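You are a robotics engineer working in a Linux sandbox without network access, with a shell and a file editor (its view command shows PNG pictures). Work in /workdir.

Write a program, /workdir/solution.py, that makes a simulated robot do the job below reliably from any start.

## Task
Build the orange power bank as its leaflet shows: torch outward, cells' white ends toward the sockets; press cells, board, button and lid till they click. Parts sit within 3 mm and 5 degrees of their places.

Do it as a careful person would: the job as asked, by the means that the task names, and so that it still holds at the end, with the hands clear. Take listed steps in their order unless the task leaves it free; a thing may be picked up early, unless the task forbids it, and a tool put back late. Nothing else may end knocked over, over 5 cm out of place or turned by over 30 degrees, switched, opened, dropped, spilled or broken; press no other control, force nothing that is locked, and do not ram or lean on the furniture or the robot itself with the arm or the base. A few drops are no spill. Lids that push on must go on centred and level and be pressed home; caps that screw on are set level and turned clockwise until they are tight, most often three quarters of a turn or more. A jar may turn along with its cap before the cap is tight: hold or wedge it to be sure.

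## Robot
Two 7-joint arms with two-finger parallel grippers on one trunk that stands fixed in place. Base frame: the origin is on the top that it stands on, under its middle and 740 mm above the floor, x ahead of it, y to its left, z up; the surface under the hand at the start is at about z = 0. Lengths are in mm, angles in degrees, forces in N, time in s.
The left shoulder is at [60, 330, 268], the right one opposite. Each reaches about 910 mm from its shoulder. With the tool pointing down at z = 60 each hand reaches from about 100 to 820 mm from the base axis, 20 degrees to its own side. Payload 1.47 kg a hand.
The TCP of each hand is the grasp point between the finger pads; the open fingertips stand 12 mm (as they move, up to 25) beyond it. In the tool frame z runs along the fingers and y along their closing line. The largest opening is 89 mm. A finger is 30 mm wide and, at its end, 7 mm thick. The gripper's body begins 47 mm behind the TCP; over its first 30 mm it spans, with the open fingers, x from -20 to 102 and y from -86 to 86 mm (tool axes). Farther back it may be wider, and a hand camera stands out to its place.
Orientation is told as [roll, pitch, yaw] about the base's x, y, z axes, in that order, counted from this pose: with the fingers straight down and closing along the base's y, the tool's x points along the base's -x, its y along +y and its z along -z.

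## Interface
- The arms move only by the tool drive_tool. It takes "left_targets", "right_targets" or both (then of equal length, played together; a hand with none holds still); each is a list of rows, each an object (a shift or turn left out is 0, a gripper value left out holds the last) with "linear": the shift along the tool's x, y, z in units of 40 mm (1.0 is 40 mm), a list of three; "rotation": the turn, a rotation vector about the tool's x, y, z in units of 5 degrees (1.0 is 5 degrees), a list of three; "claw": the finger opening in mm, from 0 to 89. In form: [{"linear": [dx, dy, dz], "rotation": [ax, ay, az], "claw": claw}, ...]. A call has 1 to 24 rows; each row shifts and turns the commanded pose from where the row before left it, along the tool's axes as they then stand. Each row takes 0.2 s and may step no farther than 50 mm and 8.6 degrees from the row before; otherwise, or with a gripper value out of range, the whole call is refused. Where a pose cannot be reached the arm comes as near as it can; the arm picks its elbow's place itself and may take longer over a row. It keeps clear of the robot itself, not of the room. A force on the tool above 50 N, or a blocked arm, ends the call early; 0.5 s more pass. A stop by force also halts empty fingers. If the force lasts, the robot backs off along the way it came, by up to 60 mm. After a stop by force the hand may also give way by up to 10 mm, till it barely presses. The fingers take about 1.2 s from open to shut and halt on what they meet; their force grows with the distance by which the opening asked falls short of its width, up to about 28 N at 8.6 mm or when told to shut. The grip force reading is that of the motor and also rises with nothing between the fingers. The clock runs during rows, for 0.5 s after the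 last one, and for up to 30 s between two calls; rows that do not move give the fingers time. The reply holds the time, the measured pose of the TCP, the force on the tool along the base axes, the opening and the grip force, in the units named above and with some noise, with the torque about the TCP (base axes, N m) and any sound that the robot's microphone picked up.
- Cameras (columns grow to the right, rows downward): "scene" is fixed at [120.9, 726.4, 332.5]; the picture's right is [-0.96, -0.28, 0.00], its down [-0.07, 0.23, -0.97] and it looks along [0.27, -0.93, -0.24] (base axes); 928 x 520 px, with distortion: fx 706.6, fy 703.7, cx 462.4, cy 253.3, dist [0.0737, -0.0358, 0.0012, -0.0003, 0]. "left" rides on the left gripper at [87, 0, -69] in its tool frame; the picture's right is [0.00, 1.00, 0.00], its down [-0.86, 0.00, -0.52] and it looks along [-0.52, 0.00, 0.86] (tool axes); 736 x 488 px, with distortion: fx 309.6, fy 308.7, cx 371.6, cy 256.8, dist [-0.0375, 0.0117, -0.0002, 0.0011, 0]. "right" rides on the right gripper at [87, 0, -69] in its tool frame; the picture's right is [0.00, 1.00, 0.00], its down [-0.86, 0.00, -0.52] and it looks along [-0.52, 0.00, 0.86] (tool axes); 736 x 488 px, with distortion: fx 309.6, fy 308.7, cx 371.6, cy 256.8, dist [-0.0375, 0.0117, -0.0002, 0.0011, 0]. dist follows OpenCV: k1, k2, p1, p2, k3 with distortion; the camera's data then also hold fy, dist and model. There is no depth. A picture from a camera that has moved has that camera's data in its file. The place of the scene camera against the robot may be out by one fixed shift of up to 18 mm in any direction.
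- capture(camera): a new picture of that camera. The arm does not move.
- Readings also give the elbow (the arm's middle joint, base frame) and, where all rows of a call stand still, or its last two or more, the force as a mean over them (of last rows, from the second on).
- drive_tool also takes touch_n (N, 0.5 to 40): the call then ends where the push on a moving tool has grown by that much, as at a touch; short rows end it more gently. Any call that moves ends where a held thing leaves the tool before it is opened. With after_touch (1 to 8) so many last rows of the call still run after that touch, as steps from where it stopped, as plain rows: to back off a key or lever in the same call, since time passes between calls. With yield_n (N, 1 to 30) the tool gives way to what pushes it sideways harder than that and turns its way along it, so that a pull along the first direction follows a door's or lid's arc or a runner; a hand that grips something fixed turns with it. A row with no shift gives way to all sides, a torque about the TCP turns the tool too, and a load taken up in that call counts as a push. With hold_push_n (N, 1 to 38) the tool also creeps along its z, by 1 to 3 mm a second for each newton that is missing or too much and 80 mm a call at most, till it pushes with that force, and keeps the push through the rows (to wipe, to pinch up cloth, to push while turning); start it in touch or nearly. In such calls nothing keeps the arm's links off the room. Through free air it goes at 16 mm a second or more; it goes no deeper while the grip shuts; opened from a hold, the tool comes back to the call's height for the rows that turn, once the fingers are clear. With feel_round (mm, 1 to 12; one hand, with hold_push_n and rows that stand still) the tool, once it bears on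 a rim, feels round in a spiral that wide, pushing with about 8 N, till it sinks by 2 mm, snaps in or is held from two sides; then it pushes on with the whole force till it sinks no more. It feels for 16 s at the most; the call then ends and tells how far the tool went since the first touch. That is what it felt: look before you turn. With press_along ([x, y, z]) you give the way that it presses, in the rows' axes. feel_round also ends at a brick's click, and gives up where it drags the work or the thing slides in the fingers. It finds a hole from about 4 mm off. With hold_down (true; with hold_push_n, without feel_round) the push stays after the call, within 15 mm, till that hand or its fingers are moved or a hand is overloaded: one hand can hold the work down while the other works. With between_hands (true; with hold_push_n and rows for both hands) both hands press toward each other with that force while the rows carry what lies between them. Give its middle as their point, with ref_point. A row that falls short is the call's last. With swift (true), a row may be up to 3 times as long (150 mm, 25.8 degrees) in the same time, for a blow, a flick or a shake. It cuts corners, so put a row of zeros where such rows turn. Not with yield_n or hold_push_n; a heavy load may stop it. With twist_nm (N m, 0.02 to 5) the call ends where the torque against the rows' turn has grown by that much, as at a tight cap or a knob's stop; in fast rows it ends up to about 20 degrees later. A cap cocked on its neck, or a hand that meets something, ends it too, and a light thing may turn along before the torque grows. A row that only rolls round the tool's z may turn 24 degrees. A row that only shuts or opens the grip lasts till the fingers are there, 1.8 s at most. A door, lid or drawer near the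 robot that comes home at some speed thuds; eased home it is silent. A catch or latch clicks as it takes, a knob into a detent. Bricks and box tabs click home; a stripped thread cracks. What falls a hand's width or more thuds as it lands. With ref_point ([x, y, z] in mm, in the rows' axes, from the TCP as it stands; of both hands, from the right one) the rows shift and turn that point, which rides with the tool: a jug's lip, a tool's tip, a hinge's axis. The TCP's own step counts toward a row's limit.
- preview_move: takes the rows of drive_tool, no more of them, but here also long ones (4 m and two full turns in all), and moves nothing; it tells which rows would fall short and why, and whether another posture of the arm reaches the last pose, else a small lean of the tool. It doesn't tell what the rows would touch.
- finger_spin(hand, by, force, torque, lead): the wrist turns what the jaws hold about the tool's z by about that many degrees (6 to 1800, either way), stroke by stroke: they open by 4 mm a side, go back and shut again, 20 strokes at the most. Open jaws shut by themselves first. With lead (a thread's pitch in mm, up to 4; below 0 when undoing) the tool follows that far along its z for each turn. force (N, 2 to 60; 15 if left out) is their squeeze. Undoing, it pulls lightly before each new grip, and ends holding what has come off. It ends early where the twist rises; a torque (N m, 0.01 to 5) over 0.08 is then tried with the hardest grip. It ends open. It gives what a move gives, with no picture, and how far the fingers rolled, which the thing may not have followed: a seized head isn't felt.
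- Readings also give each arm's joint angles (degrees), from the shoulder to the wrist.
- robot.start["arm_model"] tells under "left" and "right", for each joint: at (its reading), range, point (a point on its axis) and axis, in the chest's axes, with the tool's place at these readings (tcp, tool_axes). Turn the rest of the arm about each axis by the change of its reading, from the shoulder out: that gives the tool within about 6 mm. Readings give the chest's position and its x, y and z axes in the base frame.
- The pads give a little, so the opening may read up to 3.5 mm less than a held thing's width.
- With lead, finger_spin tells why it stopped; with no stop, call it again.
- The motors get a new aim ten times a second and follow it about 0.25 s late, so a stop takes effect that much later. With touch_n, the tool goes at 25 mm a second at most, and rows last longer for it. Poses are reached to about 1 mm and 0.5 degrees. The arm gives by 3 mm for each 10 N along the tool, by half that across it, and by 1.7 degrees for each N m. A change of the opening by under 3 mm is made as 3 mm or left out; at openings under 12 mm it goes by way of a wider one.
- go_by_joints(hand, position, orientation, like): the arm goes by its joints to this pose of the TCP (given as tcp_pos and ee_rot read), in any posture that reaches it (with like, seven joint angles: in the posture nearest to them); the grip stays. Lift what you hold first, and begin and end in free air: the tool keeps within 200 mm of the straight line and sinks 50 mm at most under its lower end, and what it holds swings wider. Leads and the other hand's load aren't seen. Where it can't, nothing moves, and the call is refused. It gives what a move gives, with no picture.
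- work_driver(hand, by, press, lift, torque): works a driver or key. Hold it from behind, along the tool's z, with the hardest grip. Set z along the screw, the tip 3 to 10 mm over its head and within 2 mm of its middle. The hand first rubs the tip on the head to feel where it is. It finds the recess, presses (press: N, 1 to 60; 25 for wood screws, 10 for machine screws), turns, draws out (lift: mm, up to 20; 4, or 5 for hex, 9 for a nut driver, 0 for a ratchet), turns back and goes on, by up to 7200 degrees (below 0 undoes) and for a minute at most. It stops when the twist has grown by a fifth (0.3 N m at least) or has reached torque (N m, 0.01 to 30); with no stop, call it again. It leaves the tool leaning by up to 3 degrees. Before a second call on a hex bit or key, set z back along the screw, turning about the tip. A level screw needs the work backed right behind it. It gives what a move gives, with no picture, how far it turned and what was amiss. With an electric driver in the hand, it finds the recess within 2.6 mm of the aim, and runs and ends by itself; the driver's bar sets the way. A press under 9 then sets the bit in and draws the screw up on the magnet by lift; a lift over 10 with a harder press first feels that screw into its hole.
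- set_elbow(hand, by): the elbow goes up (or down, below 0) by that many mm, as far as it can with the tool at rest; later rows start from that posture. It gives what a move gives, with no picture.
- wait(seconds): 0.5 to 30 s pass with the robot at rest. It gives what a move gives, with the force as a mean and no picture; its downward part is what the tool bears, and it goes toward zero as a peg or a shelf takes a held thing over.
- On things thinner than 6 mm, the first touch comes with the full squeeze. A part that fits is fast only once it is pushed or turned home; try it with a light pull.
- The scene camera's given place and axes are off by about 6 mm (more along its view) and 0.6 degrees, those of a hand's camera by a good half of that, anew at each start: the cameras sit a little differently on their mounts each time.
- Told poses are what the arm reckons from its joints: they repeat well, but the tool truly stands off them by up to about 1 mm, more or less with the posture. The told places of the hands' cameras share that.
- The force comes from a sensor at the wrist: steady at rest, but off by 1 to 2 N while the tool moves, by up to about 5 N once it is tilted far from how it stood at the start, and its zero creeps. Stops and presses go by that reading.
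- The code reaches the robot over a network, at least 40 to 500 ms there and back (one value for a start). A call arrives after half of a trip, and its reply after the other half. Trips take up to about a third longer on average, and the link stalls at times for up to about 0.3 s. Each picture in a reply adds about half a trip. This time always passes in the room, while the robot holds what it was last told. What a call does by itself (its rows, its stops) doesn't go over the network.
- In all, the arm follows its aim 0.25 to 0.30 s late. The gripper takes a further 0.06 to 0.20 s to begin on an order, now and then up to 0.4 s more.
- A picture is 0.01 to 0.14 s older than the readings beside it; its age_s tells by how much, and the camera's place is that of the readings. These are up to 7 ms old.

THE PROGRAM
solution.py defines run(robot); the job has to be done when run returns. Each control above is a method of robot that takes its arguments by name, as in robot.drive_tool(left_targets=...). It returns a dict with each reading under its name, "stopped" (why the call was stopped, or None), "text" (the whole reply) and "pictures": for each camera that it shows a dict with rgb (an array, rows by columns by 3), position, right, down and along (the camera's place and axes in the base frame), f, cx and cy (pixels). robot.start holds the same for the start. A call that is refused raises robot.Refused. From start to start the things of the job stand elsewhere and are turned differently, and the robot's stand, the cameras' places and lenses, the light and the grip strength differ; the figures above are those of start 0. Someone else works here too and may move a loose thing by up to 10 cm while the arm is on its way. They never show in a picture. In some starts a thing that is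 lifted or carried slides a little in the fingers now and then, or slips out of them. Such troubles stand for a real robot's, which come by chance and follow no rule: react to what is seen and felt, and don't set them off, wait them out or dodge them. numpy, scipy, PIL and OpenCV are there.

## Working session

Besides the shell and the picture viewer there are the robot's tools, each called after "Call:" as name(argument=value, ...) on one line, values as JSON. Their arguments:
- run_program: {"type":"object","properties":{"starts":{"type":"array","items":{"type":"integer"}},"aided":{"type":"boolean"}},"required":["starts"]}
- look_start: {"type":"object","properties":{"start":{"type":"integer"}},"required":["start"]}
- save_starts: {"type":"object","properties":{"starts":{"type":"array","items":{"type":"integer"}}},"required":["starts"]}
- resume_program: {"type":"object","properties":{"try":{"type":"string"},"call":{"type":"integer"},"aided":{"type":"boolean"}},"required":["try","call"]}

Start 0 reads:
clock: 0.0
left_tcp_pos: [381.2, 89.1, 310.1]
left_ee_rot: [0.0, -0.1, 0.1]
left_ft_force: [0.0, 0.0, 0.0]
left_moment: [0.0, 0.0, 0.0]
left_width: 88.8
left_grasp_force: 0.0
left_joint angles: [43.0, -15.3, -5.4, 119.2, -1.5, 75.9, -141.7]
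left_elbow: [44.1, 352.1, 564.0]
right_tcp_pos: [396.1, -238.5, 278.4]
right_ee_rot: [0.0, 0.1, 0.0]
right_ft_force: [0.0, 0.0, 0.0]
right_moment: [0.0, 0.0, 0.0]
right_width: 88.8
right_grasp_force: 0.1
right_joint angles: [19.3, -25.1, -3.4, 132.8, -1.5, 72.5, -163.3]
right_elbow: [-11.9, -357.8, 556.0]
chest position: [0.0, 0.1, 268.0]
chest axes: [[1.0, 0.0, 0.0], [0.0, 1.0, 0.0], [0.0, 0.0, 1.0]]
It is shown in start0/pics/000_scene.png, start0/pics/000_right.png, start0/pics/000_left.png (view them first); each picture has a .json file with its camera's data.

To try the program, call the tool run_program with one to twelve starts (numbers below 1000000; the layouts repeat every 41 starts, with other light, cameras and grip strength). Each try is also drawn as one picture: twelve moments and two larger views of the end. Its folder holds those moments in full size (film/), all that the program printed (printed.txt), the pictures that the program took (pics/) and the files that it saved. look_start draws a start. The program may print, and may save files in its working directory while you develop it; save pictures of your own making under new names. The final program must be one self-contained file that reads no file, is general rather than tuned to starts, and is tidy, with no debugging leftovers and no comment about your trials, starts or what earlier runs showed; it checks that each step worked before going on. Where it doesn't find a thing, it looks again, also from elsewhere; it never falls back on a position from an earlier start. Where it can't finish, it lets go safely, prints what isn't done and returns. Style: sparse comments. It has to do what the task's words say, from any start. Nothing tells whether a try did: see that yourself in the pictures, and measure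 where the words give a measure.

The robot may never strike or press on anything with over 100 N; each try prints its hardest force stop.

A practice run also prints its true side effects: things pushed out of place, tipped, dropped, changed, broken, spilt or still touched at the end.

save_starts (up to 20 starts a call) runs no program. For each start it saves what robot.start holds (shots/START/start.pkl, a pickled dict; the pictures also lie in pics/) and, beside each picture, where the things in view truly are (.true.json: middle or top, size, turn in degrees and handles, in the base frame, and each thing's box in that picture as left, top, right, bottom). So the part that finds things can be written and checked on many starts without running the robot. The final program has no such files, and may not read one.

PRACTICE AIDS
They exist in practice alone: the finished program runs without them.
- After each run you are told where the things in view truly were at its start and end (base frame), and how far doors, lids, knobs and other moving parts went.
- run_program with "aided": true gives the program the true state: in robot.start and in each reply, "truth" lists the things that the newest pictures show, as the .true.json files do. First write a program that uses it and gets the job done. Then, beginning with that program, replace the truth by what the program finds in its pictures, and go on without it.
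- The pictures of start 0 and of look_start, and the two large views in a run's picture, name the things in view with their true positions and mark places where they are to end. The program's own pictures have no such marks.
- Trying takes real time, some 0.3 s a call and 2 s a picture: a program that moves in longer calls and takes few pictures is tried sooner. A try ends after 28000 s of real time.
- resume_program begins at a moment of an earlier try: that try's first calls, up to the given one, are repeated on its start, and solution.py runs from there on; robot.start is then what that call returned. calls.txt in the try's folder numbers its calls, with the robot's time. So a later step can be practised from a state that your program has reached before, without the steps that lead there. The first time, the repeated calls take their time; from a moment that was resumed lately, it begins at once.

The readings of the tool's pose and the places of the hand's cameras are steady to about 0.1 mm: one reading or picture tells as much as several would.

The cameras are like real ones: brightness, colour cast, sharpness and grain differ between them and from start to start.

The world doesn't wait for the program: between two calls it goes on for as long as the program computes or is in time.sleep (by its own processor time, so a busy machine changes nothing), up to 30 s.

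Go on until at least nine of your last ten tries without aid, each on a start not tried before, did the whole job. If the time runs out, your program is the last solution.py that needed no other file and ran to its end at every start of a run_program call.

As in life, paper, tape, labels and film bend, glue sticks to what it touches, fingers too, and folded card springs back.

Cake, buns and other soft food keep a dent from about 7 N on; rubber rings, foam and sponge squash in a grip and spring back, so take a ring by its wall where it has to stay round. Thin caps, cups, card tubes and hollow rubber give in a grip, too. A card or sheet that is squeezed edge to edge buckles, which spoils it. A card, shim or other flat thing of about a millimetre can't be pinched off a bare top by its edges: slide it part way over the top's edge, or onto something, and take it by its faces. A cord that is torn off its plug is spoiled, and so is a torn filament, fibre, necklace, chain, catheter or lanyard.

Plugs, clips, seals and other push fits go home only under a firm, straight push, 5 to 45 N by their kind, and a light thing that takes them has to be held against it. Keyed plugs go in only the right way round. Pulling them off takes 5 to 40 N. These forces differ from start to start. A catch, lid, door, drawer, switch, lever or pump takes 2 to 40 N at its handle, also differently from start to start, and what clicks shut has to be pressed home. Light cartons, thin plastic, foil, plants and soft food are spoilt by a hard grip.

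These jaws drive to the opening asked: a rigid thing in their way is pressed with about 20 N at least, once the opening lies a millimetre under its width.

```bash
cd /workdir; ls -laR . | head -50; cat start0/pics/*.json; nproc; free -g; python3 -c "import cv2, scipy, numpy; print(cv2.__version__, scipy.__version__, numpy.__version__)"
```

```text
.:
total 16
drwxr-xr-x  4 agent agent 4096 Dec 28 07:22 .
drwxr-xr-x 22 root  root  4096 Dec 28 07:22 ..
drwxr-xr-x  2 agent agent 4096 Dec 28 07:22 pics
drwxr-xr-x  3 agent agent 4096 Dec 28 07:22 start0

./pics:
total 8
drwxr-xr-x 2 agent agent 4096 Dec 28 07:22 .
drwxr-xr-x 4 agent agent 4096 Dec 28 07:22 ..

./start0:
total 12
drwxr-xr-x 3 agent agent 4096 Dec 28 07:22 .
drwxr-xr-x 4 agent agent 4096 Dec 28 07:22 ..
drwxr-xr-x 2 agent agent 4096 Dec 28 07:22 pics

./start0/pics:
total 1584
drwxr-xr-x 2 agent agent   4096 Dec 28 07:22 .
drwxr-xr-x 3 agent agent   4096 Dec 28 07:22 ..
-rw-r--r-- 1 agent agent    268 Jan  1  1970 000_left.json
-rw-r--r-- 1 agent agent 486723 Jan  1  1970 000_left.png
-rw-r--r-- 1 agent agent    271 Jan  1  1970 000_right.json
-rw-r--r-- 1 agent agent 481058 Jan  1  1970 000_right.png
-rw-r--r-- 1 agent agent    275 Jan  1  1970 000_scene.json
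-rw-r--r-- 1 agent agent 630777 Jan  1  1970 000_scene.png
{"position": [294.4, 89.6, 378.7], "right": [0.0002, 1.0, 0.0012], "down": [0.854, -0.0007, 0.5203], "along": [0.5203, 0.0009, -0.854], "f": 309.6, "cx": 371.6, "cy": 256.8, "fy": 308.7, "dist": [-0.0375, 0.0117, -0.0002, 0.0011, 0], "model": "radial", "age_s": 0.112}{"position": [308.3, -238.5, 348.0], "right": [0.0016, 1.0, 0.0013], "down": [0.8568, -0.002, 0.5157], "along": [0.5157, 0.0003, -0.8568], "f": 309.6, "cx": 371.6, "cy": 256.8, "fy": 308.7, "dist": [-0.0375, 0.0117, -0.0002, 0.0011, 0], "model": "radial", "age_s": 0.105}{"position": [120.9, 726.4, 332.5], "right": [-0.9611, -0.2761, 0.0], "down": [-0.0673, 0.2343, -0.9698], "along": [0.2677, -0.9321, -0.2438], "f": 706.6, "cx": 462.4, "cy": 253.3, "fy": 703.7, "dist": [0.0737, -0.0358, 0.0012, -0.0003, 0], "model": "radial", "age_s": 0.111}2
               total        used        free      shared  buff/cache   available
Mem:               3           0           3           0           0           3
Swap:              0           0           0
4.12.0 1.16.1 2.3.5
```

View /workdir/start0/pics/000_scene.png

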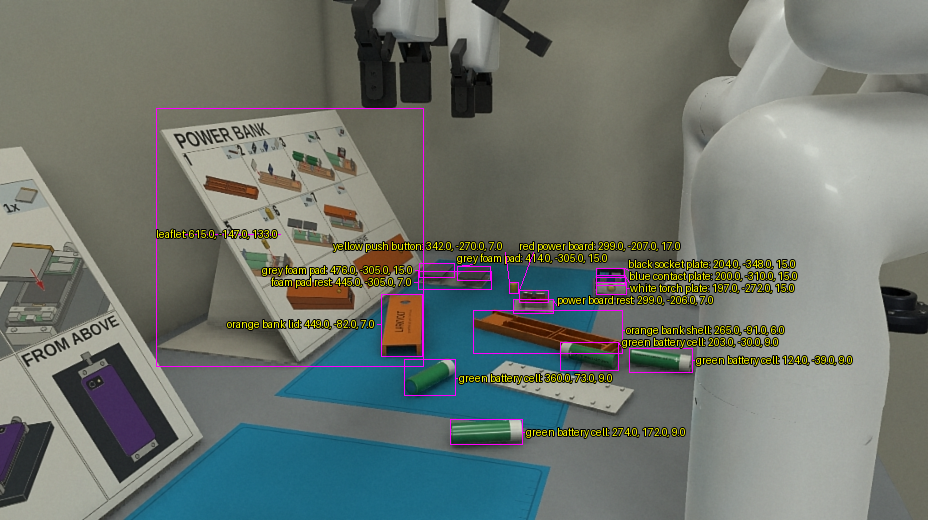

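View /workdir/start0/pics/000_right.png

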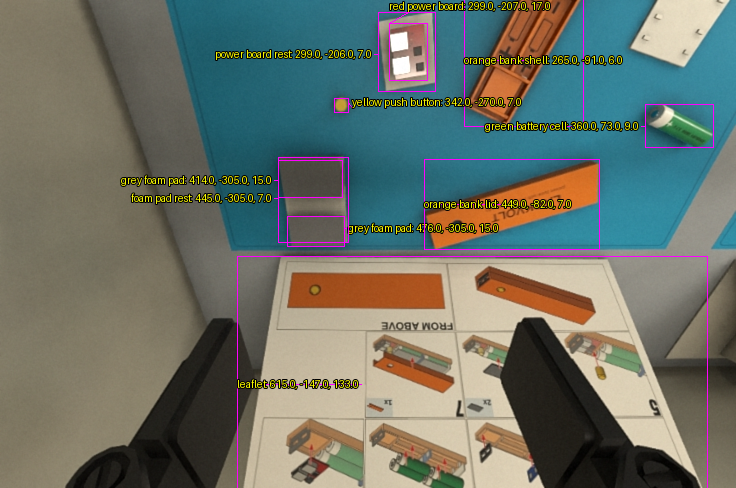

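View /workdir/start0/pics/000_left.png

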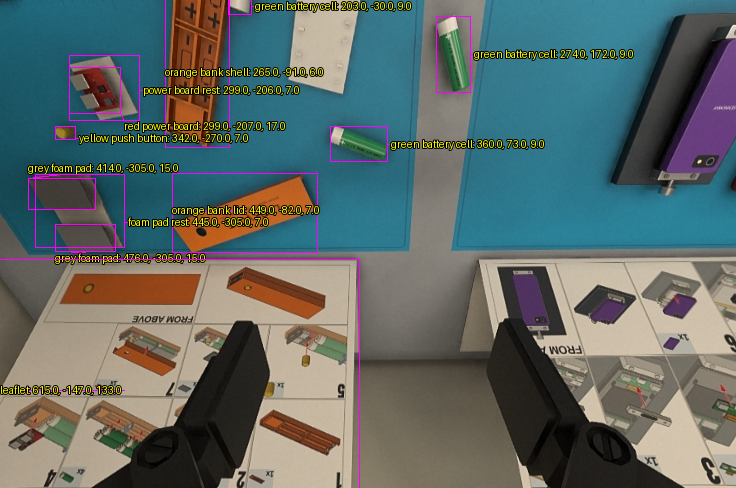

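Call:
save_starts(starts=[0,1,2,3,4,5,6,7,8,9,10,11,12,13,14,15,16,17,18,19])

```text
shots/0: start.pkl, pics/000_scene.true.json, pics/000_right.true.json, pics/000_left.true.json
shots/1: start.pkl, pics/000_scene.true.json, pics/000_right.true.json, pics/000_left.true.json
shots/2: start.pkl, pics/000_scene.true.json, pics/000_right.true.json, pics/000_left.true.json
shots/3: start.pkl, pics/000_scene.true.json, pics/000_right.true.json, pics/000_left.true.json
shots/4: start.pkl, pics/000_scene.true.json, pics/000_right.true.json, pics/000_left.true.json
shots/5: start.pkl, pics/000_scene.true.json, pics/000_right.true.json, pics/000_left.true.json
shots/6: start.pkl, pics/000_scene.true.json, pics/000_right.true.json, pics/000_left.true.json
shots/7: start.pkl, pics/000_scene.true.json, pics/000_right.true.json, pics/000_left.true.json
shots/8: start.pkl, pics/000_scene.true.json, pics/000_right.true.json, pics/000_left.true.json
shots/9: start.pkl, pics/000_scene.true.json, pics/000_right.true.json, pics/000_left.true.json
shots/10: start.pkl, pics/000_scene.true.json, pics/000_right.true.json, pics/000_left.true.json
shots/11: start.pkl, pics/000_scene.true.json, pics/000_right.true.json, pics/000_left.true.json
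shots/12: start.pkl, pics/000_scene.true.json, pics/000_right.true.json, pics/000_left.true.json
shots/13: start.pkl, pics/000_scene.true.json, pics/000_right.true.json, pics/000_left.true.json
shots/14: start.pkl, pics/000_scene.true.json, pics/000_right.true.json, pics/000_left.true.json
shots/15: start.pkl, pics/000_scene.true.json, pics/000_right.true.json, pics/000_left.true.json
shots/16: start.pkl, pics/000_scene.true.json, pics/000_right.true.json, pics/000_left.true.json
shots/17: start.pkl, pics/000_scene.true.json, pics/000_right.true.json, pics/000_left.true.json
shots/18: start.pkl, pics/000_scene.true.json, pics/000_right.true.json, pics/000_left.true.json
shots/19: start.pkl, pics/000_scene.true.json, pics/000_right.true.json, pics/000_left.true.json
```

Call:
look_start(start=1)

```text
clock: 0.0
left_tcp_pos: [462.0, -27.6, 319.7]
left_ee_rot: [0.0, 0.0, 0.1]
left_ft_force: [0.0, 0.0, 0.0]
left_moment: [0.0, 0.0, 0.0]
left_width: 88.9
left_grasp_force: 0.0
left_joint angles: [26.2, 12.4, 17.9, 87.2, -3.8, 81.0, -135.7]
left_elbow: [153.0, 266.0, 543.1]
right_tcp_pos: [292.2, -358.6, 304.3]
right_ee_rot: [0.0, 0.0, 0.1]
right_ft_force: [0.0, 0.0, 0.0]
right_moment: [0.0, 0.0, 0.0]
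right_width: 88.9
right_grasp_force: 0.0
right_joint angles: [-54.4, -59.5, 27.6, 142.1, 23.6, 93.8, 142.1]
right_elbow: [-53.1, -130.0, 456.8]
chest position: [-0.1, -0.0, 268.1]
chest axes: [[1.0, 0.0004, 0.0], [-0.0004, 1.0, 0.0], [0.0, 0.0, 1.0]]
pictures: runs/002_start1/pics/000_scene.png, runs/002_start1/pics/000_right.png, runs/002_start1/pics/000_left.png
```

```bash
cd /workdir; ls -R shots/0; cat shots/0/pics/000_scene.true.json; python3 -c "
import pickle
d=pickle.load(open('shots/0/start.pkl','rb'))
for k,v in d.items():
    if k=='pictures':
        for c,p in v.items(): print(c,{a:(b if a!='rgb' else b.shape) for a,b in p.items()})
    else: print(k,':',v)
"
```

```text
shots/0:
pics
start.pkl

shots/0/pics:
000_left.json
000_left.png
000_left.true.json
000_right.json
000_right.png
000_right.true.json
000_scene.json
000_scene.png
000_scene.true.json
{"time_s": 0.0, "things": [{"name": "orange bank shell", "centre": [265.0, -91.0, 6.0], "size": [188.0, 46.0, 12.0], "yaw": -22.0, "tilt": 0, "foot_top_z": [0.0, 12.0], "box": [473, 310, 622, 353]}, {"name": "white torch plate", "centre": [197.0, -272.0, 15.0], "size": [2.0, 41.0, 21.0], "yaw": -84.0, "tilt": 0, "foot_top_z": [4.0, 25.0], "box": [596, 282, 626, 294]}, {"name": "blue contact plate", "centre": [200.0, -310.0, 15.0], "size": [2.0, 41.0, 21.0], "yaw": -84.0, "tilt": 0, "foot_top_z": [4.0, 25.0], "box": [596, 275, 625, 285]}, {"name": "black socket plate", "centre": [204.0, -348.0, 15.0], "size": [2.0, 41.0, 21.0], "yaw": -84.0, "tilt": 0, "foot_top_z": [4.0, 25.0], "box": [596, 268, 624, 277]}, {"name": "grey foam pad", "centre": [414.0, -305.0, 15.0], "size": [64.0, 39.0, 3.0], "yaw": -90.0, "tilt": 0, "foot_top_z": [13.0, 16.0], "box": [457, 266, 490, 280]}, {"name": "grey foam pad", "centre":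 [476.0, -305.0, 15.0], "size": [64.0, 39.0, 3.0], "yaw": -90.0, "tilt": 0, "foot_top_z": [13.0, 16.0], "box": [419, 263, 454, 277]}, {"name": "green battery cell", "centre": [274.0, 172.0, 9.0], "size": [64.0, 18.0, 18.0], "yaw": -159.0, "tilt": 0, "foot_top_z": [0.0, 18.0], "box": [450, 419, 522, 444]}, {"name": "green battery cell", "centre": [124.0, -39.0, 9.0], "size": [64.0, 18.0, 18.0], "yaw": 173.0, "tilt": 108, "foot_top_z": [-2.0, 21.0], "box": [629, 348, 692, 372]}, {"name": "green battery cell", "centre": [203.0, -30.0, 9.0], "size": [64.0, 18.0, 18.0], "yaw": -18.0, "tilt": 62, "foot_top_z": [-3.0, 22.0], "box": [560, 342, 618, 370]}, {"name": "green battery cell", "centre": [360.0, 73.0, 9.0], "size": [64.0, 18.0, 18.0], "yaw": -111.0, "tilt": 0, "foot_top_z": [0.0, 18.0], "box": [404, 359, 455, 395]}, {"name": "red power board", "centre": [299.0, -207.0, 17.0], "size": [30.0, 39.0, 8.0], "yaw": -82.0, "tilt": 0, "foot_top_z": [13.0, 21.0], "box": [519, 290, 548, 302]}, {"name": "yellow push button", "centre": [342.0, -270.0, 7.0], "size": [12.0, 12.0, 14.0], "yaw": -123.0, "tilt": 0, "foot_top_z": [0.0, 14.0], "box": [509, 282, 518, 293]}, {"name": "orange bank lid", "centre": [449.0, -82.0, 7.0], "size": [188.0, 46.0, 15.0], "yaw": -71.0, "tilt": 0, "foot_top_z": [0.0, 15.0], "box": [381, 294, 422, 356]}, {"name": "foam pad rest", "centre": [445.0, -305.0, 7.0], "size": [70.0, 104.0, 13.0], "yaw": -90.0, "tilt": 0, "foot_top_z": [0.0, 13.0], "box": [418, 271, 491, 289]}, {"name": "power board rest", "centre": [299.0, -206.0, 7.0], "size": [48.0, 56.0, 13.0], "yaw": -82.0, "tilt": 0, "foot_top_z": [0.0, 13.0], "box": [513, 299, 553, 313]}, {"name": "leaflet", "centre": [615.0, -147.0, 133.0], "size": [420.0, 193.0, 265.0], "yaw": -91.0, "tilt": 0, "foot_top_z":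 [0.0, 265.0], "box": [156, 108, 423, 366]}]}stopped : None
text : clock: 0.0
left_tcp_pos: [381.2, 89.1, 310.1]
left_ee_rot: [0.0, -0.1, 0.1]
left_ft_force: [0.0, 0.0, 0.0]
left_moment: [0.0, 0.0, 0.0]
left_width: 88.8
left_grasp_force: 0.0
left_joint angles: [43.0, -15.3, -5.4, 119.2, -1.5, 75.9, -141.7]
left_elbow: [44.1, 352.1, 564.0]
right_tcp_pos: [396.1, -238.5, 278.4]
right_ee_rot: [0.0, 0.1, 0.0]
right_ft_force: [0.0, 0.0, 0.0]
right_moment: [0.0, 0.0, 0.0]
right_width: 88.8
right_grasp_force: 0.1
right_joint angles: [19.3, -25.1, -3.4, 132.8, -1.5, 72.5, -163.3]
right_elbow: [-11.9, -357.8, 556.0]
chest position: [0.0, 0.1, 268.0]
chest axes: [[1.0, 0.0, 0.0], [0.0, 1.0, 0.0], [0.0, 0.0, 1.0]]
clock : 0.0
left_tcp_pos : [381.2, 89.1, 310.1]
left_ee_rot : [0.0, -0.1, 0.1]
left_ft_force : [0.0, 0.0, 0.0]
left_moment : [0.0, 0.0, 0.0]
left_width : 88.8
left_grasp_force : 0.0
left_joint angles : [43.0, -15.3, -5.4, 119.2, -1.5, 75.9, -141.7]
left_elbow : [44.1, 352.1, 564.0]
right_tcp_pos : [396.1, -238.5, 278.4]
right_ee_rot : [0.0, 0.1, 0.0]
right_ft_force : [0.0, 0.0, 0.0]
right_moment : [0.0, 0.0, 0.0]
right_width : 88.8
right_grasp_force : 0.1
right_joint angles : [19.3, -25.1, -3.4, 132.8, -1.5, 72.5, -163.3]
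right_elbow : [-11.9, -357.8, 556.0]
chest position : [0.0, 0.1, 268.0]
chest axes : [[1.0, 0.0, 0.0], [0.0, 1.0, 0.0], [0.0, 0.0, 1.0]]
scene {'position': array([120.9, 726.4, 332.5]), 'right': array([-0.9611, -0.2761,  0.    ]), 'down': array([-0.0673,  0.2343, -0.9698]), 'along': array([ 0.2677, -0.9321, -0.2438]), 'f': 706.6, 'cx': 462.4, 'cy': 253.3, 'fy': 703.7, 'dist': array([ 0.0737, -0.0358,  0.0012, -0.0003,  0.    ]), 'model': 'radial', 'age_s': 0.111, 'rgb': (520, 928, 3)}
right {'position': array([ 308.3, -238.5,  348. ]), 'right': array([0.0016, 1.    , 0.0013]), 'down': array([ 0.8568, -0.002 ,  0.5157]), 'along': array([ 5.157e-01,  3.000e-04, -8.568e-01]), 'f': 309.6, 'cx': 371.6, 'cy': 256.8, 'fy': 308.7, 'dist': array([-0.0375,  0.0117, -0.0002,  0.0011,  0.    ]), 'model': 'radial', 'age_s': 0.105, 'rgb': (488, 736, 3)}
left {'position': array([294.4,  89.6, 378.7]), 'right': array([2.0e-04, 1.0e+00, 1.2e-03]), 'down': array([ 8.540e-01, -7.000e-04,  5.203e-01]), 'along': array([ 0.5203,  0.0009, -0.854 ]), 'f': 309.6, 'cx': 371.6, 'cy': 256.8, 'fy': 308.7, 'dist': array([-0.0375,  0.0117, -0.0002,  0.0011,  0.    ]), 'model': 'radial', 'age_s': 0.112, 'rgb': (488, 736, 3)}
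arm_model : {'left': {'at': [43.02, -15.3, -5.38, 119.25, -1.51, 75.86, -141.74], 'range': [[-175.0, 175.0], [-116.0, 118.0], [-175.0, 175.0], [-3.0, 181.0], [-175.0, 175.0], [-95.0, 178.0], [-175.0, 175.0]], 'point': [[60.0, 330.0, 0.0], [60.0, 330.0, 0.0], [3.5, 382.8, 282.6], [43.7, 352.0, 296.4], [320.8, 136.5, 288.8], [320.8, 136.5, 288.8], [380.8, 89.4, 191.9]], 'axis': [[0.0, 0.0, -1.0], [0.6823, 0.7311, 0.0], [0.193, -0.1801, -0.9645], [0.6132, 0.7895, -0.0247], [-0.7626, 0.5999, 0.2419], [0.6184, 0.7858, 0.0009], [-0.0025, 0.0008, 1.0]], 'slides': [False, False, False, False, False, False, False], 'tcp': [381.2, 89.3, 42.1], 'tool_axes': [[-1.0, -0.001, -0.0025], [-0.001, 1.0, -0.0008], [0.0025, -0.0008, -1.0]]}, 'right': {'at': [19.32, -25.12, -3.43, 132.76, -1.5, 72.47, -163.31], 'range': [[-175.0, 175.0], [-116.0, 118.0], [-175.0, 175.0], [-3.0, 181.0], [-175.0, 175.0], [-95.0, 178.0], [-175.0, 175.0]], 'point': [[60.0, -330.0, 0.0], [60.0, -330.0, 0.0], [-57.4, -371.2, 265.3], [-11.6, -358.4, 287.6], [324.2, -260.0, 257.4], [324.2, -260.0, 257.4], [396.7, -238.2, 160.2]], 'axis': [[0.0, 0.0, 1.0], [-0.3308, 0.9437, 0.0], [-0.4006, -0.1405, 0.9054], [-0.2792, 0.9599, 0.0254], [0.9127, 0.2735, -0.3036], [-0.2869, 0.958, 0.0004], [-0.0026, -0.0004, -1.0]], 'slides': [False, False, False, False, False, False, False], 'tcp': [396.3, -238.3, 10.4], 'tool_axes': [[-1.0, 0.0003, 0.0026], [0.0003, 1.0, -0.0004], [-0.0026, -0.0004, -1.0]]}}
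```

View /workdir/runs/002_start1/pics/000_scene.png

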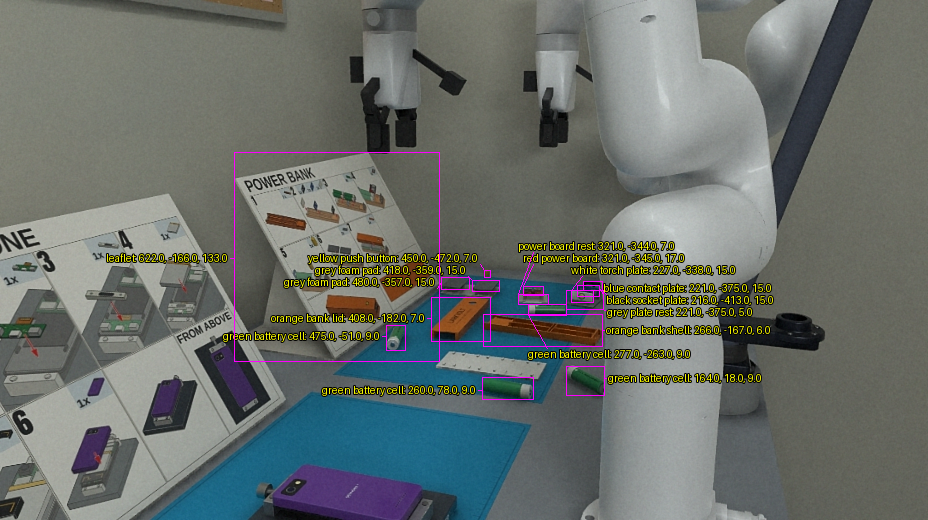

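View /workdir/runs/002_start1/pics/000_right.png

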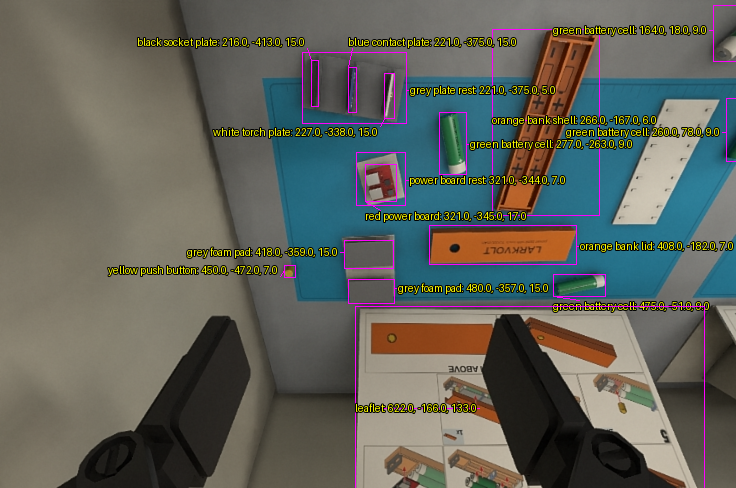

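```bash
cd /workdir; cat > /tmp/tab.py <<'E'
import json,glob,sys
for s in range(20):
    th={}
    for c in ['scene','left','right']:
        for t in json.load(open(f'shots/{s}/pics/000_{c}.true.json'))['things']:
            th[(t['name'],tuple(t['centre']))]=t
    import pickle
    d=pickle.load(open(f'shots/{s}/start.pkl','rb'))
    print('START',s,d['left_tcp_pos'],d['right_tcp_pos'],d['chest position'], d['pictures']['left']['f'],d['pictures']['left']['rgb'].shape)
    print('   '+'; '.join(f"{k[0].split()[-2][:3]}{k[0].split()[-1][:5]} {int(t['centre'][0])},{int(t['centre'][1])},{int(t['yaw'])}" if ' ' in k[0] else f"{k[0]} {t['centre']} {t['yaw']}" for k,t in sorted(th.items())))
E
python3 /tmp/tab.py; cat shots/*/pics/*.true.json | grep -o '"name": "[^"]*"' | sort | uniq -c
```

```text
START 0 [381.2, 89.1, 310.1] [396.1, -238.5, 278.4] [0.0, 0.1, 268.0] 309.6 (488, 736, 3)
   socplate 204,-348,-84; conplate 200,-310,-84; padrest 445,-305,-90; batcell 124,-39,173; batcell 203,-30,-18; batcell 274,172,-159; batcell 360,73,-111; foapad 414,-305,-90; foapad 476,-305,-90; leaflet [615.0, -147.0, 133.0] -91.0; banlid 449,-82,-71; banshell 265,-91,-22; boarest 299,-206,-82; powboard 299,-207,-82; torplate 197,-272,-84; pusbutto 342,-270,-123
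START 1 [462.0, -27.6, 319.7] [292.2, -358.6, 304.3] [-0.1, -0.0, 268.1] 309.6 (488, 736, 3)
   socplate 216,-413,-99; conplate 221,-375,-99; batcell 164,18,-40; batcell 260,78,175; batcell 277,-263,17; batcell 475,-51,105; foapad 418,-359,-87; foapad 480,-357,-87; plarest 221,-375,-99; leaflet [622.0, -166.0, 133.0] -91.0; banlid 408,-182,-89; banshell 266,-167,-5; boarest 321,-344,-76; powboard 321,-345,-76; torplate 227,-338,-99; pusbutto 450,-472,137
START 2 [533.4, 27.7, 268.4] [387.8, -366.9, 322.8] [0.2, -0.1, 267.9] 309.6 (488, 736, 3)
   socplate 249,-345,-96; conplate 253,-307,-96; padrest 390,-373,-95; batcell 155,92,-54; batcell 248,-189,109; batcell 308,-117,-85; batcell 419,-67,85; foapad 359,-370,-95; foapad 421,-376,-95; leaflet [619.0, -130.0, 133.0] -90.0; banlid 453,148,15; banshell 125,-162,-100; powboard 435,-191,-71; celrest 305,45,-90; torplate 257,-269,-96; pusbutto 371,-277,-64
START 3 [462.2, -19.6, 327.1] [66.5, -623.8, 334.9] [0.1, 0.2, 268.0] 309.6 (488, 736, 3)
   socplate 202,-580,-103; conplate 210,-543,-103; batcell 81,-501,65; batcell 125,-145,-57; batcell 277,-89,140; batcell 434,-458,-94; foapad 364,-555,-90; foapad 426,-555,-90; plarest 210,-543,-103; leaflet [569.0, 200.0, 133.0] -90.0; banlid 372,-382,-89; banshell 236,-368,42; baccover 275,200,-90; powboard 295,-539,-93; torplate 219,-506,-103; pusbutto 214,-647,-47
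START 4 [443.3, 132.6, 248.8] [401.3, -229.9, 286.0] [0.0, 0.0, 268.0] 309.6 (488, 736, 3)
   socplate 196,-275,-87; conplate 194,-237,-87; padrest 439,-186,-86; batcell 153,-58,-143; batcell 169,106,-1; batcell 245,-129,59; batcell 334,22,128; foapad 408,-188,-86; foapad 470,-184,-86; leaflet [619.0, -130.0, 133.0] -90.0; banlid 455,23,-93; banshell 328,-119,-89; powboard 292,-309,-63; celrest 333,42,-87; torplate 192,-199,-87; pusbutto 130,-222,35
START 5 [387.5, -55.8, 331.5] [66.1, -624.0, 264.8] [-0.0, 0.1, 268.0] 309.6 (488, 736, 3)
   socplate 246,-612,-90; conplate 246,-574,-90; batcell 141,-572,-28; batcell 162,-245,4; batcell 290,-152,-151; batcell 456,-259,26; foapad 317,-684,-87; foapad 379,-682,-87; plarest 246,-574,-90; banlid 440,-470,81; banshell 280,-376,149; boarest 335,-545,-86; baccover 325,150,-90; powboard 335,-545,-86; torplate 246,-536,-90; pusbutto 258,-658,-84
START 6 [382.3, 85.7, 307.1] [436.1, -308.3, 259.0] [0.3, 0.1, 268.0] 309.6 (488, 736, 3)
   socplate 231,-379,-107; conplate 241,-343,-107; padrest 452,-206,-94; batcell 142,78,-132; batcell 296,121,-111; batcell 335,186,-166; batcell 370,103,-97; foapad 421,-204,-94; foapad 483,-208,-94; leaflet [619.0, -118.0, 133.0] -90.0; banlid 441,65,-93; banshell 203,-122,-138; boarest 344,-236,-97; powboard 344,-237,-97; torplate 252,-306,-107; pusbutto 336,-367,28
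START 7 [388.8, -49.6, 296.6] [262.9, -381.0, 308.5] [-0.1, 0.0, 268.1] 309.6 (488, 736, 3)
   socplate 217,-327,-76; conplate 209,-290,-76; batcell 161,40,17; batcell 203,-176,-133; batcell 316,-62,-95; batcell 337,-174,107; foapad 381,-363,-93; foapad 443,-366,-93; plarest 209,-290,-76; leaflet [617.0, -101.0, 133.0] -92.0; banlid 440,-85,84; banshell 177,-87,9; powboard 328,-259,-93; celrest 305,45,-90; torplate 200,-253,-76; pusbutto 313,-331,133
START 8 [462.1, -20.9, 334.4] [423.8, -481.2, 308.7] [-0.2, -0.0, 268.1] 309.6 (488, 736, 3)
   socplate 188,-435,-86; conplate 186,-397,-86; padrest 357,-490,-85; batcell 253,-154,-128; batcell 289,-217,169; batcell 372,-192,-19; batcell 453,-105,87; foapad 326,-493,-85; foapad 388,-487,-85; leaflet [616.0, -237.0, 133.0] -90.0; banlid 368,-290,173; banshell 285,93,-180; boarest 396,-379,-89; powboard 396,-380,-89; torplate 183,-359,-86; pusbutto 232,-224,-120
START 9 [462.3, -16.9, 322.9] [389.5, -390.4, 342.5] [-0.1, -0.0, 268.0] 309.6 (488, 736, 3)
   socplate 165,-329,-96; conplate 170,-291,-96; padrest 397,-301,-86; batcell 120,114,7; batcell 218,59,-76; batcell 289,148,-151; batcell 383,82,22; foapad 366,-303,-86; foapad 428,-299,-86; leaflet [568.0, -130.0, 133.0] -91.0; banlid 389,-119,-94; banshell 143,-123,152; powboard 259,-244,-74; celrest 258,29,-86; torplate 174,-254,-96; pusbutto 284,-67,21
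START 10 [497.2, 15.6, 331.8] [279.0, -369.2, 293.9] [0.0, -0.2, 268.1] 309.6 (488, 736, 3)
   socplate 203,-318,-63; conplate 186,-284,-63; batcell 149,2,143; batcell 219,137,78; batcell 335,158,86; batcell 476,-74,108; foapad 411,-303,-93; foapad 473,-306,-93; plarest 186,-284,-63; leaflet [619.0, -130.0, 133.0] -90.0; banlid 415,-120,-90; banshell 277,-170,0; boarest 300,-255,-120; powboard 299,-256,-120; torplate 169,-250,-63; pusbutto 370,-219,8
START 11 [461.6, 20.3, 340.3] [459.9, -399.6, 328.1] [-0.1, 0.1, 268.0] 309.6 (488, 736, 3)
   socplate 205,-320,-88; conplate 204,-282,-88; padrest 366,-365,-98; batcell 158,24,-140; batcell 232,-131,-149; batcell 255,-189,168; batcell 467,86,86; foapad 335,-361,-98; foapad 397,-369,-98; leaflet [625.0, -142.0, 133.0] -90.0; banlid 443,-162,-97; banshell 339,-119,-96; boarest 350,-272,-78; powboard 350,-273,-78; torplate 203,-244,-88; pusbutto 64,-243,11
START 12 [383.0, 82.4, 321.1] [361.2, -289.0, 343.0] [-0.1, 0.1, 268.0] 309.6 (488, 736, 3)
   socplate 228,-278,-97; conplate 233,-241,-97; padrest 314,-372,-76; batcell 61,100,-124; batcell 320,-155,46; batcell 356,30,159; batcell 476,-101,113; foapad 283,-380,-76; foapad 344,-365,-76; banlid 407,-104,-92; banshell 254,-65,2; boarest 344,-250,-85; powboard 344,-251,-85; celrest 211,46,-99; torplate 237,-203,-97; pusbutto 453,-265,-56
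START 13 [458.9, -58.6, 234.8] [332.5, -387.2, 298.9] [0.0, -0.1, 268.1] 309.6 (488, 736, 3)
   socplate 257,-333,-89; conplate 256,-295,-89; batcell 99,48,109; batcell 165,-217,-26; batcell 470,-33,-89; foapad 413,-298,-88; foapad 475,-296,-88; plarest 256,-295,-89; leaflet [619.0, -112.0, 133.0] -89.0; banlid 402,-137,-96; banshell 309,-130,-84; boarest 331,-305,-86; powboard 331,-306,-86; celrest 305,45,-90; torplate 256,-257,-89; pusbutto 303,-379,-65
START 14 [389.9, 34.2, 301.4] [392.3, -362.7, 315.0] [0.0, 0.1, 268.1] 309.6 (488, 736, 3)
   socplate 273,-333,-92; conplate 274,-296,-92; padrest 441,-319,-91; batcell 121,38,-146; batcell 130,-151,63; batcell 443,-26,30; batcell 456,-162,-53; foapad 410,-319,-91; foapad 472,-320,-91; banlid 313,145,-7; banshell 302,-113,-81; boarest 345,-280,-90; powboard 345,-281,-90; celrest 305,45,-90; torplate 275,-258,-92; pusbutto 236,-187,153
START 15 [457.4, -69.2, 215.0] [353.4, -400.4, 333.8] [0.1, -0.1, 268.1] 309.6 (488, 736, 3)
   socplate 241,-317,-90; conplate 241,-279,-90; batcell 201,-22,83; batcell 231,-166,-116; batcell 303,133,-50; batcell 372,-154,55; foapad 324,-378,-107; foapad 384,-396,-107; leaflet [620.0, -115.0, 133.0] -92.0; banlid 405,-41,5; banshell 125,-138,-100; boarest 429,-258,-120; powboard 428,-259,-120; celrest 305,45,-90; torplate 241,-241,-90; pusbutto 149,-258,1
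START 16 [459.0, -58.1, 251.4] [152.2, -609.0, 288.3] [-0.2, 0.0, 268.0] 309.6 (488, 736, 3)
   socplate 143,-501,-92; conplate 145,-463,-92; batcell 163,-221,-76; batcell 186,-354,31; batcell 256,-60,-26; batcell 271,-237,-1; foapad 412,-515,-94; foapad 474,-519,-94; plarest 145,-463,-92; banlid 353,-626,-12; banshell 361,-339,-100; boarest 237,-424,-81; powboard 237,-424,-81; celrest 305,-155,-90; torplate 147,-425,-92; pusbutto 297,-549,133
START 17 [459.8, -52.4, 244.2] [152.7, -608.3, 258.8] [-0.0, 0.1, 268.0] 309.6 (488, 736, 3)
   socplate 160,-514,-103; conplate 169,-477,-103; batcell 201,-286,-4; batcell 329,-238,-150; batcell 329,-38,103; batcell 432,-76,162; foapad 434,-552,-77; foapad 494,-538,-77; plarest 169,-477,-103; leaflet [618.0, -254.0, 133.0] -91.0; banlid 449,-229,-79; banshell 358,-394,-178; powboard 318,-511,-88; celrest 305,-155,-90; torplate 177,-440,-103; pusbutto 488,-433,77
START 18 [384.8, 69.5, 304.9] [389.3, -250.0, 294.0] [-0.1, 0.1, 267.8] 309.6 (488, 736, 3)
   socplate 232,-346,-97; conplate 237,-308,-97; padrest 347,-392,-61; batcell 163,33,84; batcell 346,171,-156; batcell 456,55,39; foapad 320,-406,-61; foapad 374,-377,-61; leaflet [619.0, -146.0, 133.0] -88.0; banlid 414,-138,-85; banshell 293,-115,122; boarest 361,-283,-92; powboard 361,-283,-92; celrest 305,45,-90; torplate 242,-271,-97; pusbutto 489,-164,-70
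START 19 [384.6, 73.9, 342.9] [468.8, -346.0, 314.5] [0.1, 0.0, 268.0] 309.6 (488, 736, 3)
   socplate 247,-330,-102; conplate 255,-293,-102; padrest 444,-328,-85; batcell 252,69,-153; batcell 267,-66,39; batcell 355,120,-8; batcell 454,83,-121; foapad 413,-331,-85; foapad 475,-326,-85; plarest 255,-293,-102; leaflet [619.0, -130.0, 133.0] -90.0; banlid 472,-130,-96; banshell 130,-109,95; powboard 352,-147,-107; torplate 263,-256,-102; pusbutto 364,-54,130
     60 "name": "black socket plate"
     60 "name": "blue contact plate"
     33 "name": "foam pad rest"
    234 "name": "green battery cell"
    120 "name": "grey foam pad"
     27 "name": "grey plate rest"
     48 "name": "leaflet"
     60 "name": "orange bank lid"
     60 "name": "orange bank shell"
     39 "name": "power board rest"
      6 "name": "purple back cover"
     60 "name": "red power board"
     33 "name": "white cell rest"
     60 "name": "white torch plate"
     60 "name": "yellow push button"
```

```bash
mkdir -p /workdir/dev; cd /workdir; cat > dev/base.py <<'E'
import numpy as np, cv2, pickle, json
from scipy.spatial.transform import Rotation as Rot
R0=np.diag([-1.,1.,-1.])
def rpy(r,p,y): return Rot.from_euler('xyz',[r,p,y],degrees=True).as_matrix()@R0
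class Bot:
    def __init__(s,robot):
        s.r=robot; s.last=robot.start; s.n=0
    def pose(s,h):
        return np.array(s.last[h+'_tcp_pos'],float), rpy(*s.last[h+'_ee_rot'])
    def rows(s,p0,Ra,p1,Rb,step=40,ang=8,claw=None):
        rv=Rot.from_matrix(Ra.T@Rb).as_rotvec(degrees=True)
        n=max(1,int(np.ceil(max(np.linalg.norm(p1-p0)/step,np.linalg.norm(rv)/ang))))
        out=[]
        for i in range(n):
            Ri=Ra@Rot.from_rotvec(rv*i/n,degrees=True).as_matrix()
            row={'linear':(Ri.T@(p1-p0)/n/40).tolist(),'rotation':(rv/n/5).tolist()}
            if claw is not None: row['claw']=claw
            out.append(row)
        return out
    def drive(s,h,rows,**k):
        for i in range(0,len(rows),24):
            s.last=s.r.drive_tool(**{h+'_targets':rows[i:i+24]},**k)
            if s.last['stopped']: break
        return s.last
    def go(s,h,p,R=None,claw=None,step=40,**k):
        p0,Ra=s.pose(h)
        if R is None: R=Ra
        return s.drive(h,s.rows(p0,Ra,np.array(p,float),R,step=step,claw=claw),**k)
    def show(s,h,tag=''):
        L=s.last
        print(tag,'t',L['clock'],L[h+'_tcp_pos'],L[h+'_ee_rot'],'F',L[h+'_ft_force'],'M',L[h+'_moment'],'w',L[h+'_width'],L[h+'_grasp_force'],'stop',L['stopped'])
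    def cap(s,c,name=None):
        r=s.r.capture(camera=c)
        p=r['pictures'][c]
        if name: pickle.dump(p,open(name+'.pkl','wb'))
        return p
    def look(s,h,target,dist,R,claw=None):
        cam=np.array([87,0,-69.]); al=np.array([-.52,0,.86]); al/=np.linalg.norm(al)
        p=np.array(target)-R@(cam+al*dist)
        return s.go(h,p,R,claw=claw)
E
cat > dev/e1.py <<'E'
def run(robot):
    b=Bot(robot)
    print(robot.start.keys())
    r=b.go('left',[300,250,320]); print(r.keys()); print(r['text']); print(r['pictures'].keys())
    R=rpy(0,-38,0)
    # leaflet face: bottom (520,0) top (710,265)
    for s in (0.35,0.7):
        for y in (-280,-190,-100,-10):
            t=np.array([520+190*s,y,265*s])
            p=t+np.array([-0.81,0,0.58])*150-R@np.array([87,0,-69.])
            b.go('right',p,R); b.show('right')
            r=robot.capture(camera='right')
    print(r['text'])
E
cat dev/base.py dev/e1.py > solution.py
```

```text
(no output)
```

Call:
run_program(starts=[0], aided=true)

```text
start 0: the program ran to its end; ended at 15 s after 17 calls; force stops 0; side effects: none; picture: runs/003_start0/film.png
truly, at the start (base frame, mm): orange bank shell middle [265.0, -91.0, 6.0], turned -22.0 degrees; white torch plate middle [197.0, -272.0, 15.0], turned -84.0 degrees; blue contact plate middle [200.0, -310.0, 15.0], turned -84.0 degrees; black socket plate middle [204.0, -348.0, 15.0], turned -84.0 degrees; grey foam pad middle [414.0, -305.0, 15.0], turned -90.0 degrees; grey foam pad middle [476.0, -305.0, 15.0], turned -90.0 degrees; green battery cell middle [274.0, 172.0, 9.0], turned -159.0 degrees; green battery cell middle [124.0, -39.0, 9.0], turned 173.0 degrees; green battery cell middle [203.0, -30.0, 9.0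], turned -18.0 degrees; green battery cell middle [360.0, 73.0, 9.0], turned -111.0 degrees; red power board middle [299.0, -207.0, 17.0], turned -82.0 degrees; yellow push button middle [342.0, -270.0, 7.0], turned -123.0 degrees; orange bank lid middle [449.0, -82.0, 7.0], turned -71.0 degrees; foam pad rest middle [445.0, -305.0, 7.0], turned -90.0 degrees; power board rest middle [299.0, -206.0, 7.0], turned -82.0 degrees; leaflet middle [615.0, -147.0, 133.0], turned -91.0 degrees
truly, at the end (base frame, mm): orange bank shell middle [265.0, -91.0, 6.0], turned -22.0 degrees; white torch plate middle [197.0, -272.0, 15.0], turned -84.0 degrees; blue contact plate middle [200.0, -310.0, 15.0], turned -84.0 degrees; black socket plate middle [204.0, -348.0, 15.0], turned -84.0 degrees; grey foam pad middle [414.0, -305.0, 15.0], turned -90.0 degrees; grey foam pad middle [476.0, -305.0, 15.0], turned -90.0 degrees; green battery cell middle [274.0, 172.0, 9.0], turned -159.0 degrees; green battery cell middle [124.0, -39.0, 9.0], turned 173.0 degrees; green battery cell middle [203.0, -30.0, 9.0], turned -18.0 degrees; green battery cell middle [360.0, 73.0, 9.0], turned -111.0 degrees; red power board middle [299.0, -207.0, 17.0], turned -82.0 degrees; yellow push button middle [342.0, -270.0, 7.0], turned -123.0 degrees; orange bank lid middle [449.0, -82.0, 7.0], turned -71.0 degrees; leaflet middle [615.0, -147.0, 133.0], turned -91.0 degrees; purple back cover middle [325.0, 450.0, 35.0], turned -90.0 degrees; clamped phone middle [329.0, 450.0, 19.0], turned -90.0 degrees
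dict_keys(['stopped', 'text', 'clock', 'left_tcp_pos', 'left_ee_rot', 'left_ft_force', 'left_moment', 'left_width', 'left_grasp_force', 'left_joint angles', 'left_elbow', 'right_tcp_pos', 'right_ee_rot', 'right_ft_force', 'right_moment', 'right_width', 'right_grasp_force', 'right_joint angles', 'right_elbow', 'chest position', 'chest axes', 'truth', 'pictures', 'arm_model'])
dict_keys(['stopped', 'text', 'clock', 'left_tcp_pos', 'left_ee_rot', 'left_ft_force', 'left_moment', 'left_width', 'left_grasp_force', 'left_joint angles', 'left_elbow', 'right_tcp_pos', 'right_ee_rot', 'right_ft_force', 'right_moment', 'right_width', 'right_grasp_force', 'right_joint angles', 'right_elbow', "left joints allow a turn about the tool's z of", 'chest position', 'chest axes', 'truth', 'pictures'])
clock: 2.5
left_tcp_pos: [299.9, 250.1, 319.9]
left_ee_rot: [0.0, -0.1, 0.0]
left_ft_force: [-0.1, 0.0, -0.1]
left_moment: [0.0, -0.01, 0.0]
left_width: 88.8
left_grasp_force: 0.1
left_joint angles: [36.8, -46.5, -11.8, 138.8, -8.6, 87.0, -150.9]
left_elbow: [-74.9, 445.0, 506.9]
right_tcp_pos: [396.1, -238.5, 278.3]
right_ee_rot: [0.0, 0.1, 0.0]
right_ft_force: [0.1, 0.1, 0.0]
right_moment: [-0.01, 0.02, 0.0]
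right_width: 88.8
right_grasp_force: 0.0
right_joint angles: [19.3, -25.1, -3.4, 132.8, -1.5, 72.5, -163.3]
right_elbow: [-11.9, -357.8, 556.0]
left joints allow a turn about the tool's z of: [110.0, -360.0]
chest position: [0.0, 0.1, 268.0]
chest axes: [[1.0, 0.0, 0.0], [0.0, 1.0, 0.0], [0.0, 0.0, 1.0]]
dict_keys([])
 t 4.4 [576.6, -279.3, 179.7] [0.1, -38.0, -0.2] F [0.4, 0.3, -0.1] M [-0.05, 0.03, -0.04] w 88.8 0.0 stop None
 t 5.9 [575.5, -190.4, 178.3] [0.0, -37.9, 0.2] F [0.2, 0.1, 0.1] M [-0.01, 0.03, -0.01] w 88.8 0.1 stop None
 t 7.2 [576.5, -99.3, 178.4] [-0.1, -37.9, 0.2] F [0.3, 0.1, 0.1] M [-0.02, 0.03, -0.02] w 88.8 0.1 stop None
 t 8.5 [575.8, -10.2, 179.3] [-0.1, -37.9, 0.0] F [0.2, -0.1, -0.3] M [0.01, -0.01, 0.01] w 88.8 0.1 stop None
 t 10.8 [641.7, -280.5, 271.5] [0.0, -38.1, 0.0] F [0.4, 0.1, -0.4] M [-0.01, 0.01, -0.01] w 88.8 0.0 stop None
 t 12.2 [642.8, -190.2, 272.0] [-0.2, -38.0, -0.1] F [0.1, 0.2, -0.1] M [-0.03, 0.0, -0.02] w 88.8 0.1 stop None
 t 13.5 [642.4, -99.8, 271.6] [-0.2, -38.0, -0.1] F [0.1, 0.1, -0.4] M [-0.02, -0.03, -0.01] w 88.8 0.0 stop None
 t 14.8 [642.4, -9.7, 272.7] [0.4, -37.9, -0.1] F [0.1, -0.1, -0.2] M [0.02, -0.02, 0.0] w 88.8 0.1 stop None
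taken
```

```bash
cd /workdir; ls runs/003_start0 runs/003_start0/pics; cat runs/003_start0/calls.txt | head -30; python3 -c "
import cv2,glob,numpy as np
fs=sorted(glob.glob('runs/003_start0/pics/*right.png'))
print(fs)
ims=[cv2.rotate(cv2.imread(f),cv2.ROTATE_180) for f in fs[-8:]]
for i,im in enumerate(ims): cv2.imwrite(f'/tmp/l{i}.png',cv2.resize(im,None,fx=2,fy=2,interpolation=cv2.INTER_CUBIC))
"
```

```text
runs/003_start0:
calls.txt
film
film.png
pics
printed.txt
solution.py

runs/003_start0/pics:
000_left.json
000_left.png
000_right.json
000_right.png
000_scene.json
000_scene.png
003_right.json
003_right.png
006_right.json
006_right.png
008_right.json
008_right.png
010_right.json
010_right.png
012_right.json
012_right.png
015_right.json
015_right.png
017_right.json
017_right.png
019_right.json
019_right.png
1 2.5 s drive_tool
2 4.4 s drive_tool
3 4.4 s capture
4 5.9 s drive_tool
5 6.0 s capture
6 7.2 s drive_tool
7 7.3 s capture
8 8.5 s drive_tool
9 8.6 s capture
10 10.8 s drive_tool
11 10.9 s capture
12 12.2 s drive_tool
13 12.2 s capture
14 13.5 s drive_tool
15 13.5 s capture
16 14.8 s drive_tool
17 14.9 s capture
['runs/003_start0/pics/000_right.png', 'runs/003_start0/pics/003_right.png', 'runs/003_start0/pics/006_right.png', 'runs/003_start0/pics/008_right.png', 'runs/003_start0/pics/010_right.png', 'runs/003_start0/pics/012_right.png', 'runs/003_start0/pics/015_right.png', 'runs/003_start0/pics/017_right.png', 'runs/003_start0/pics/019_right.png']
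```

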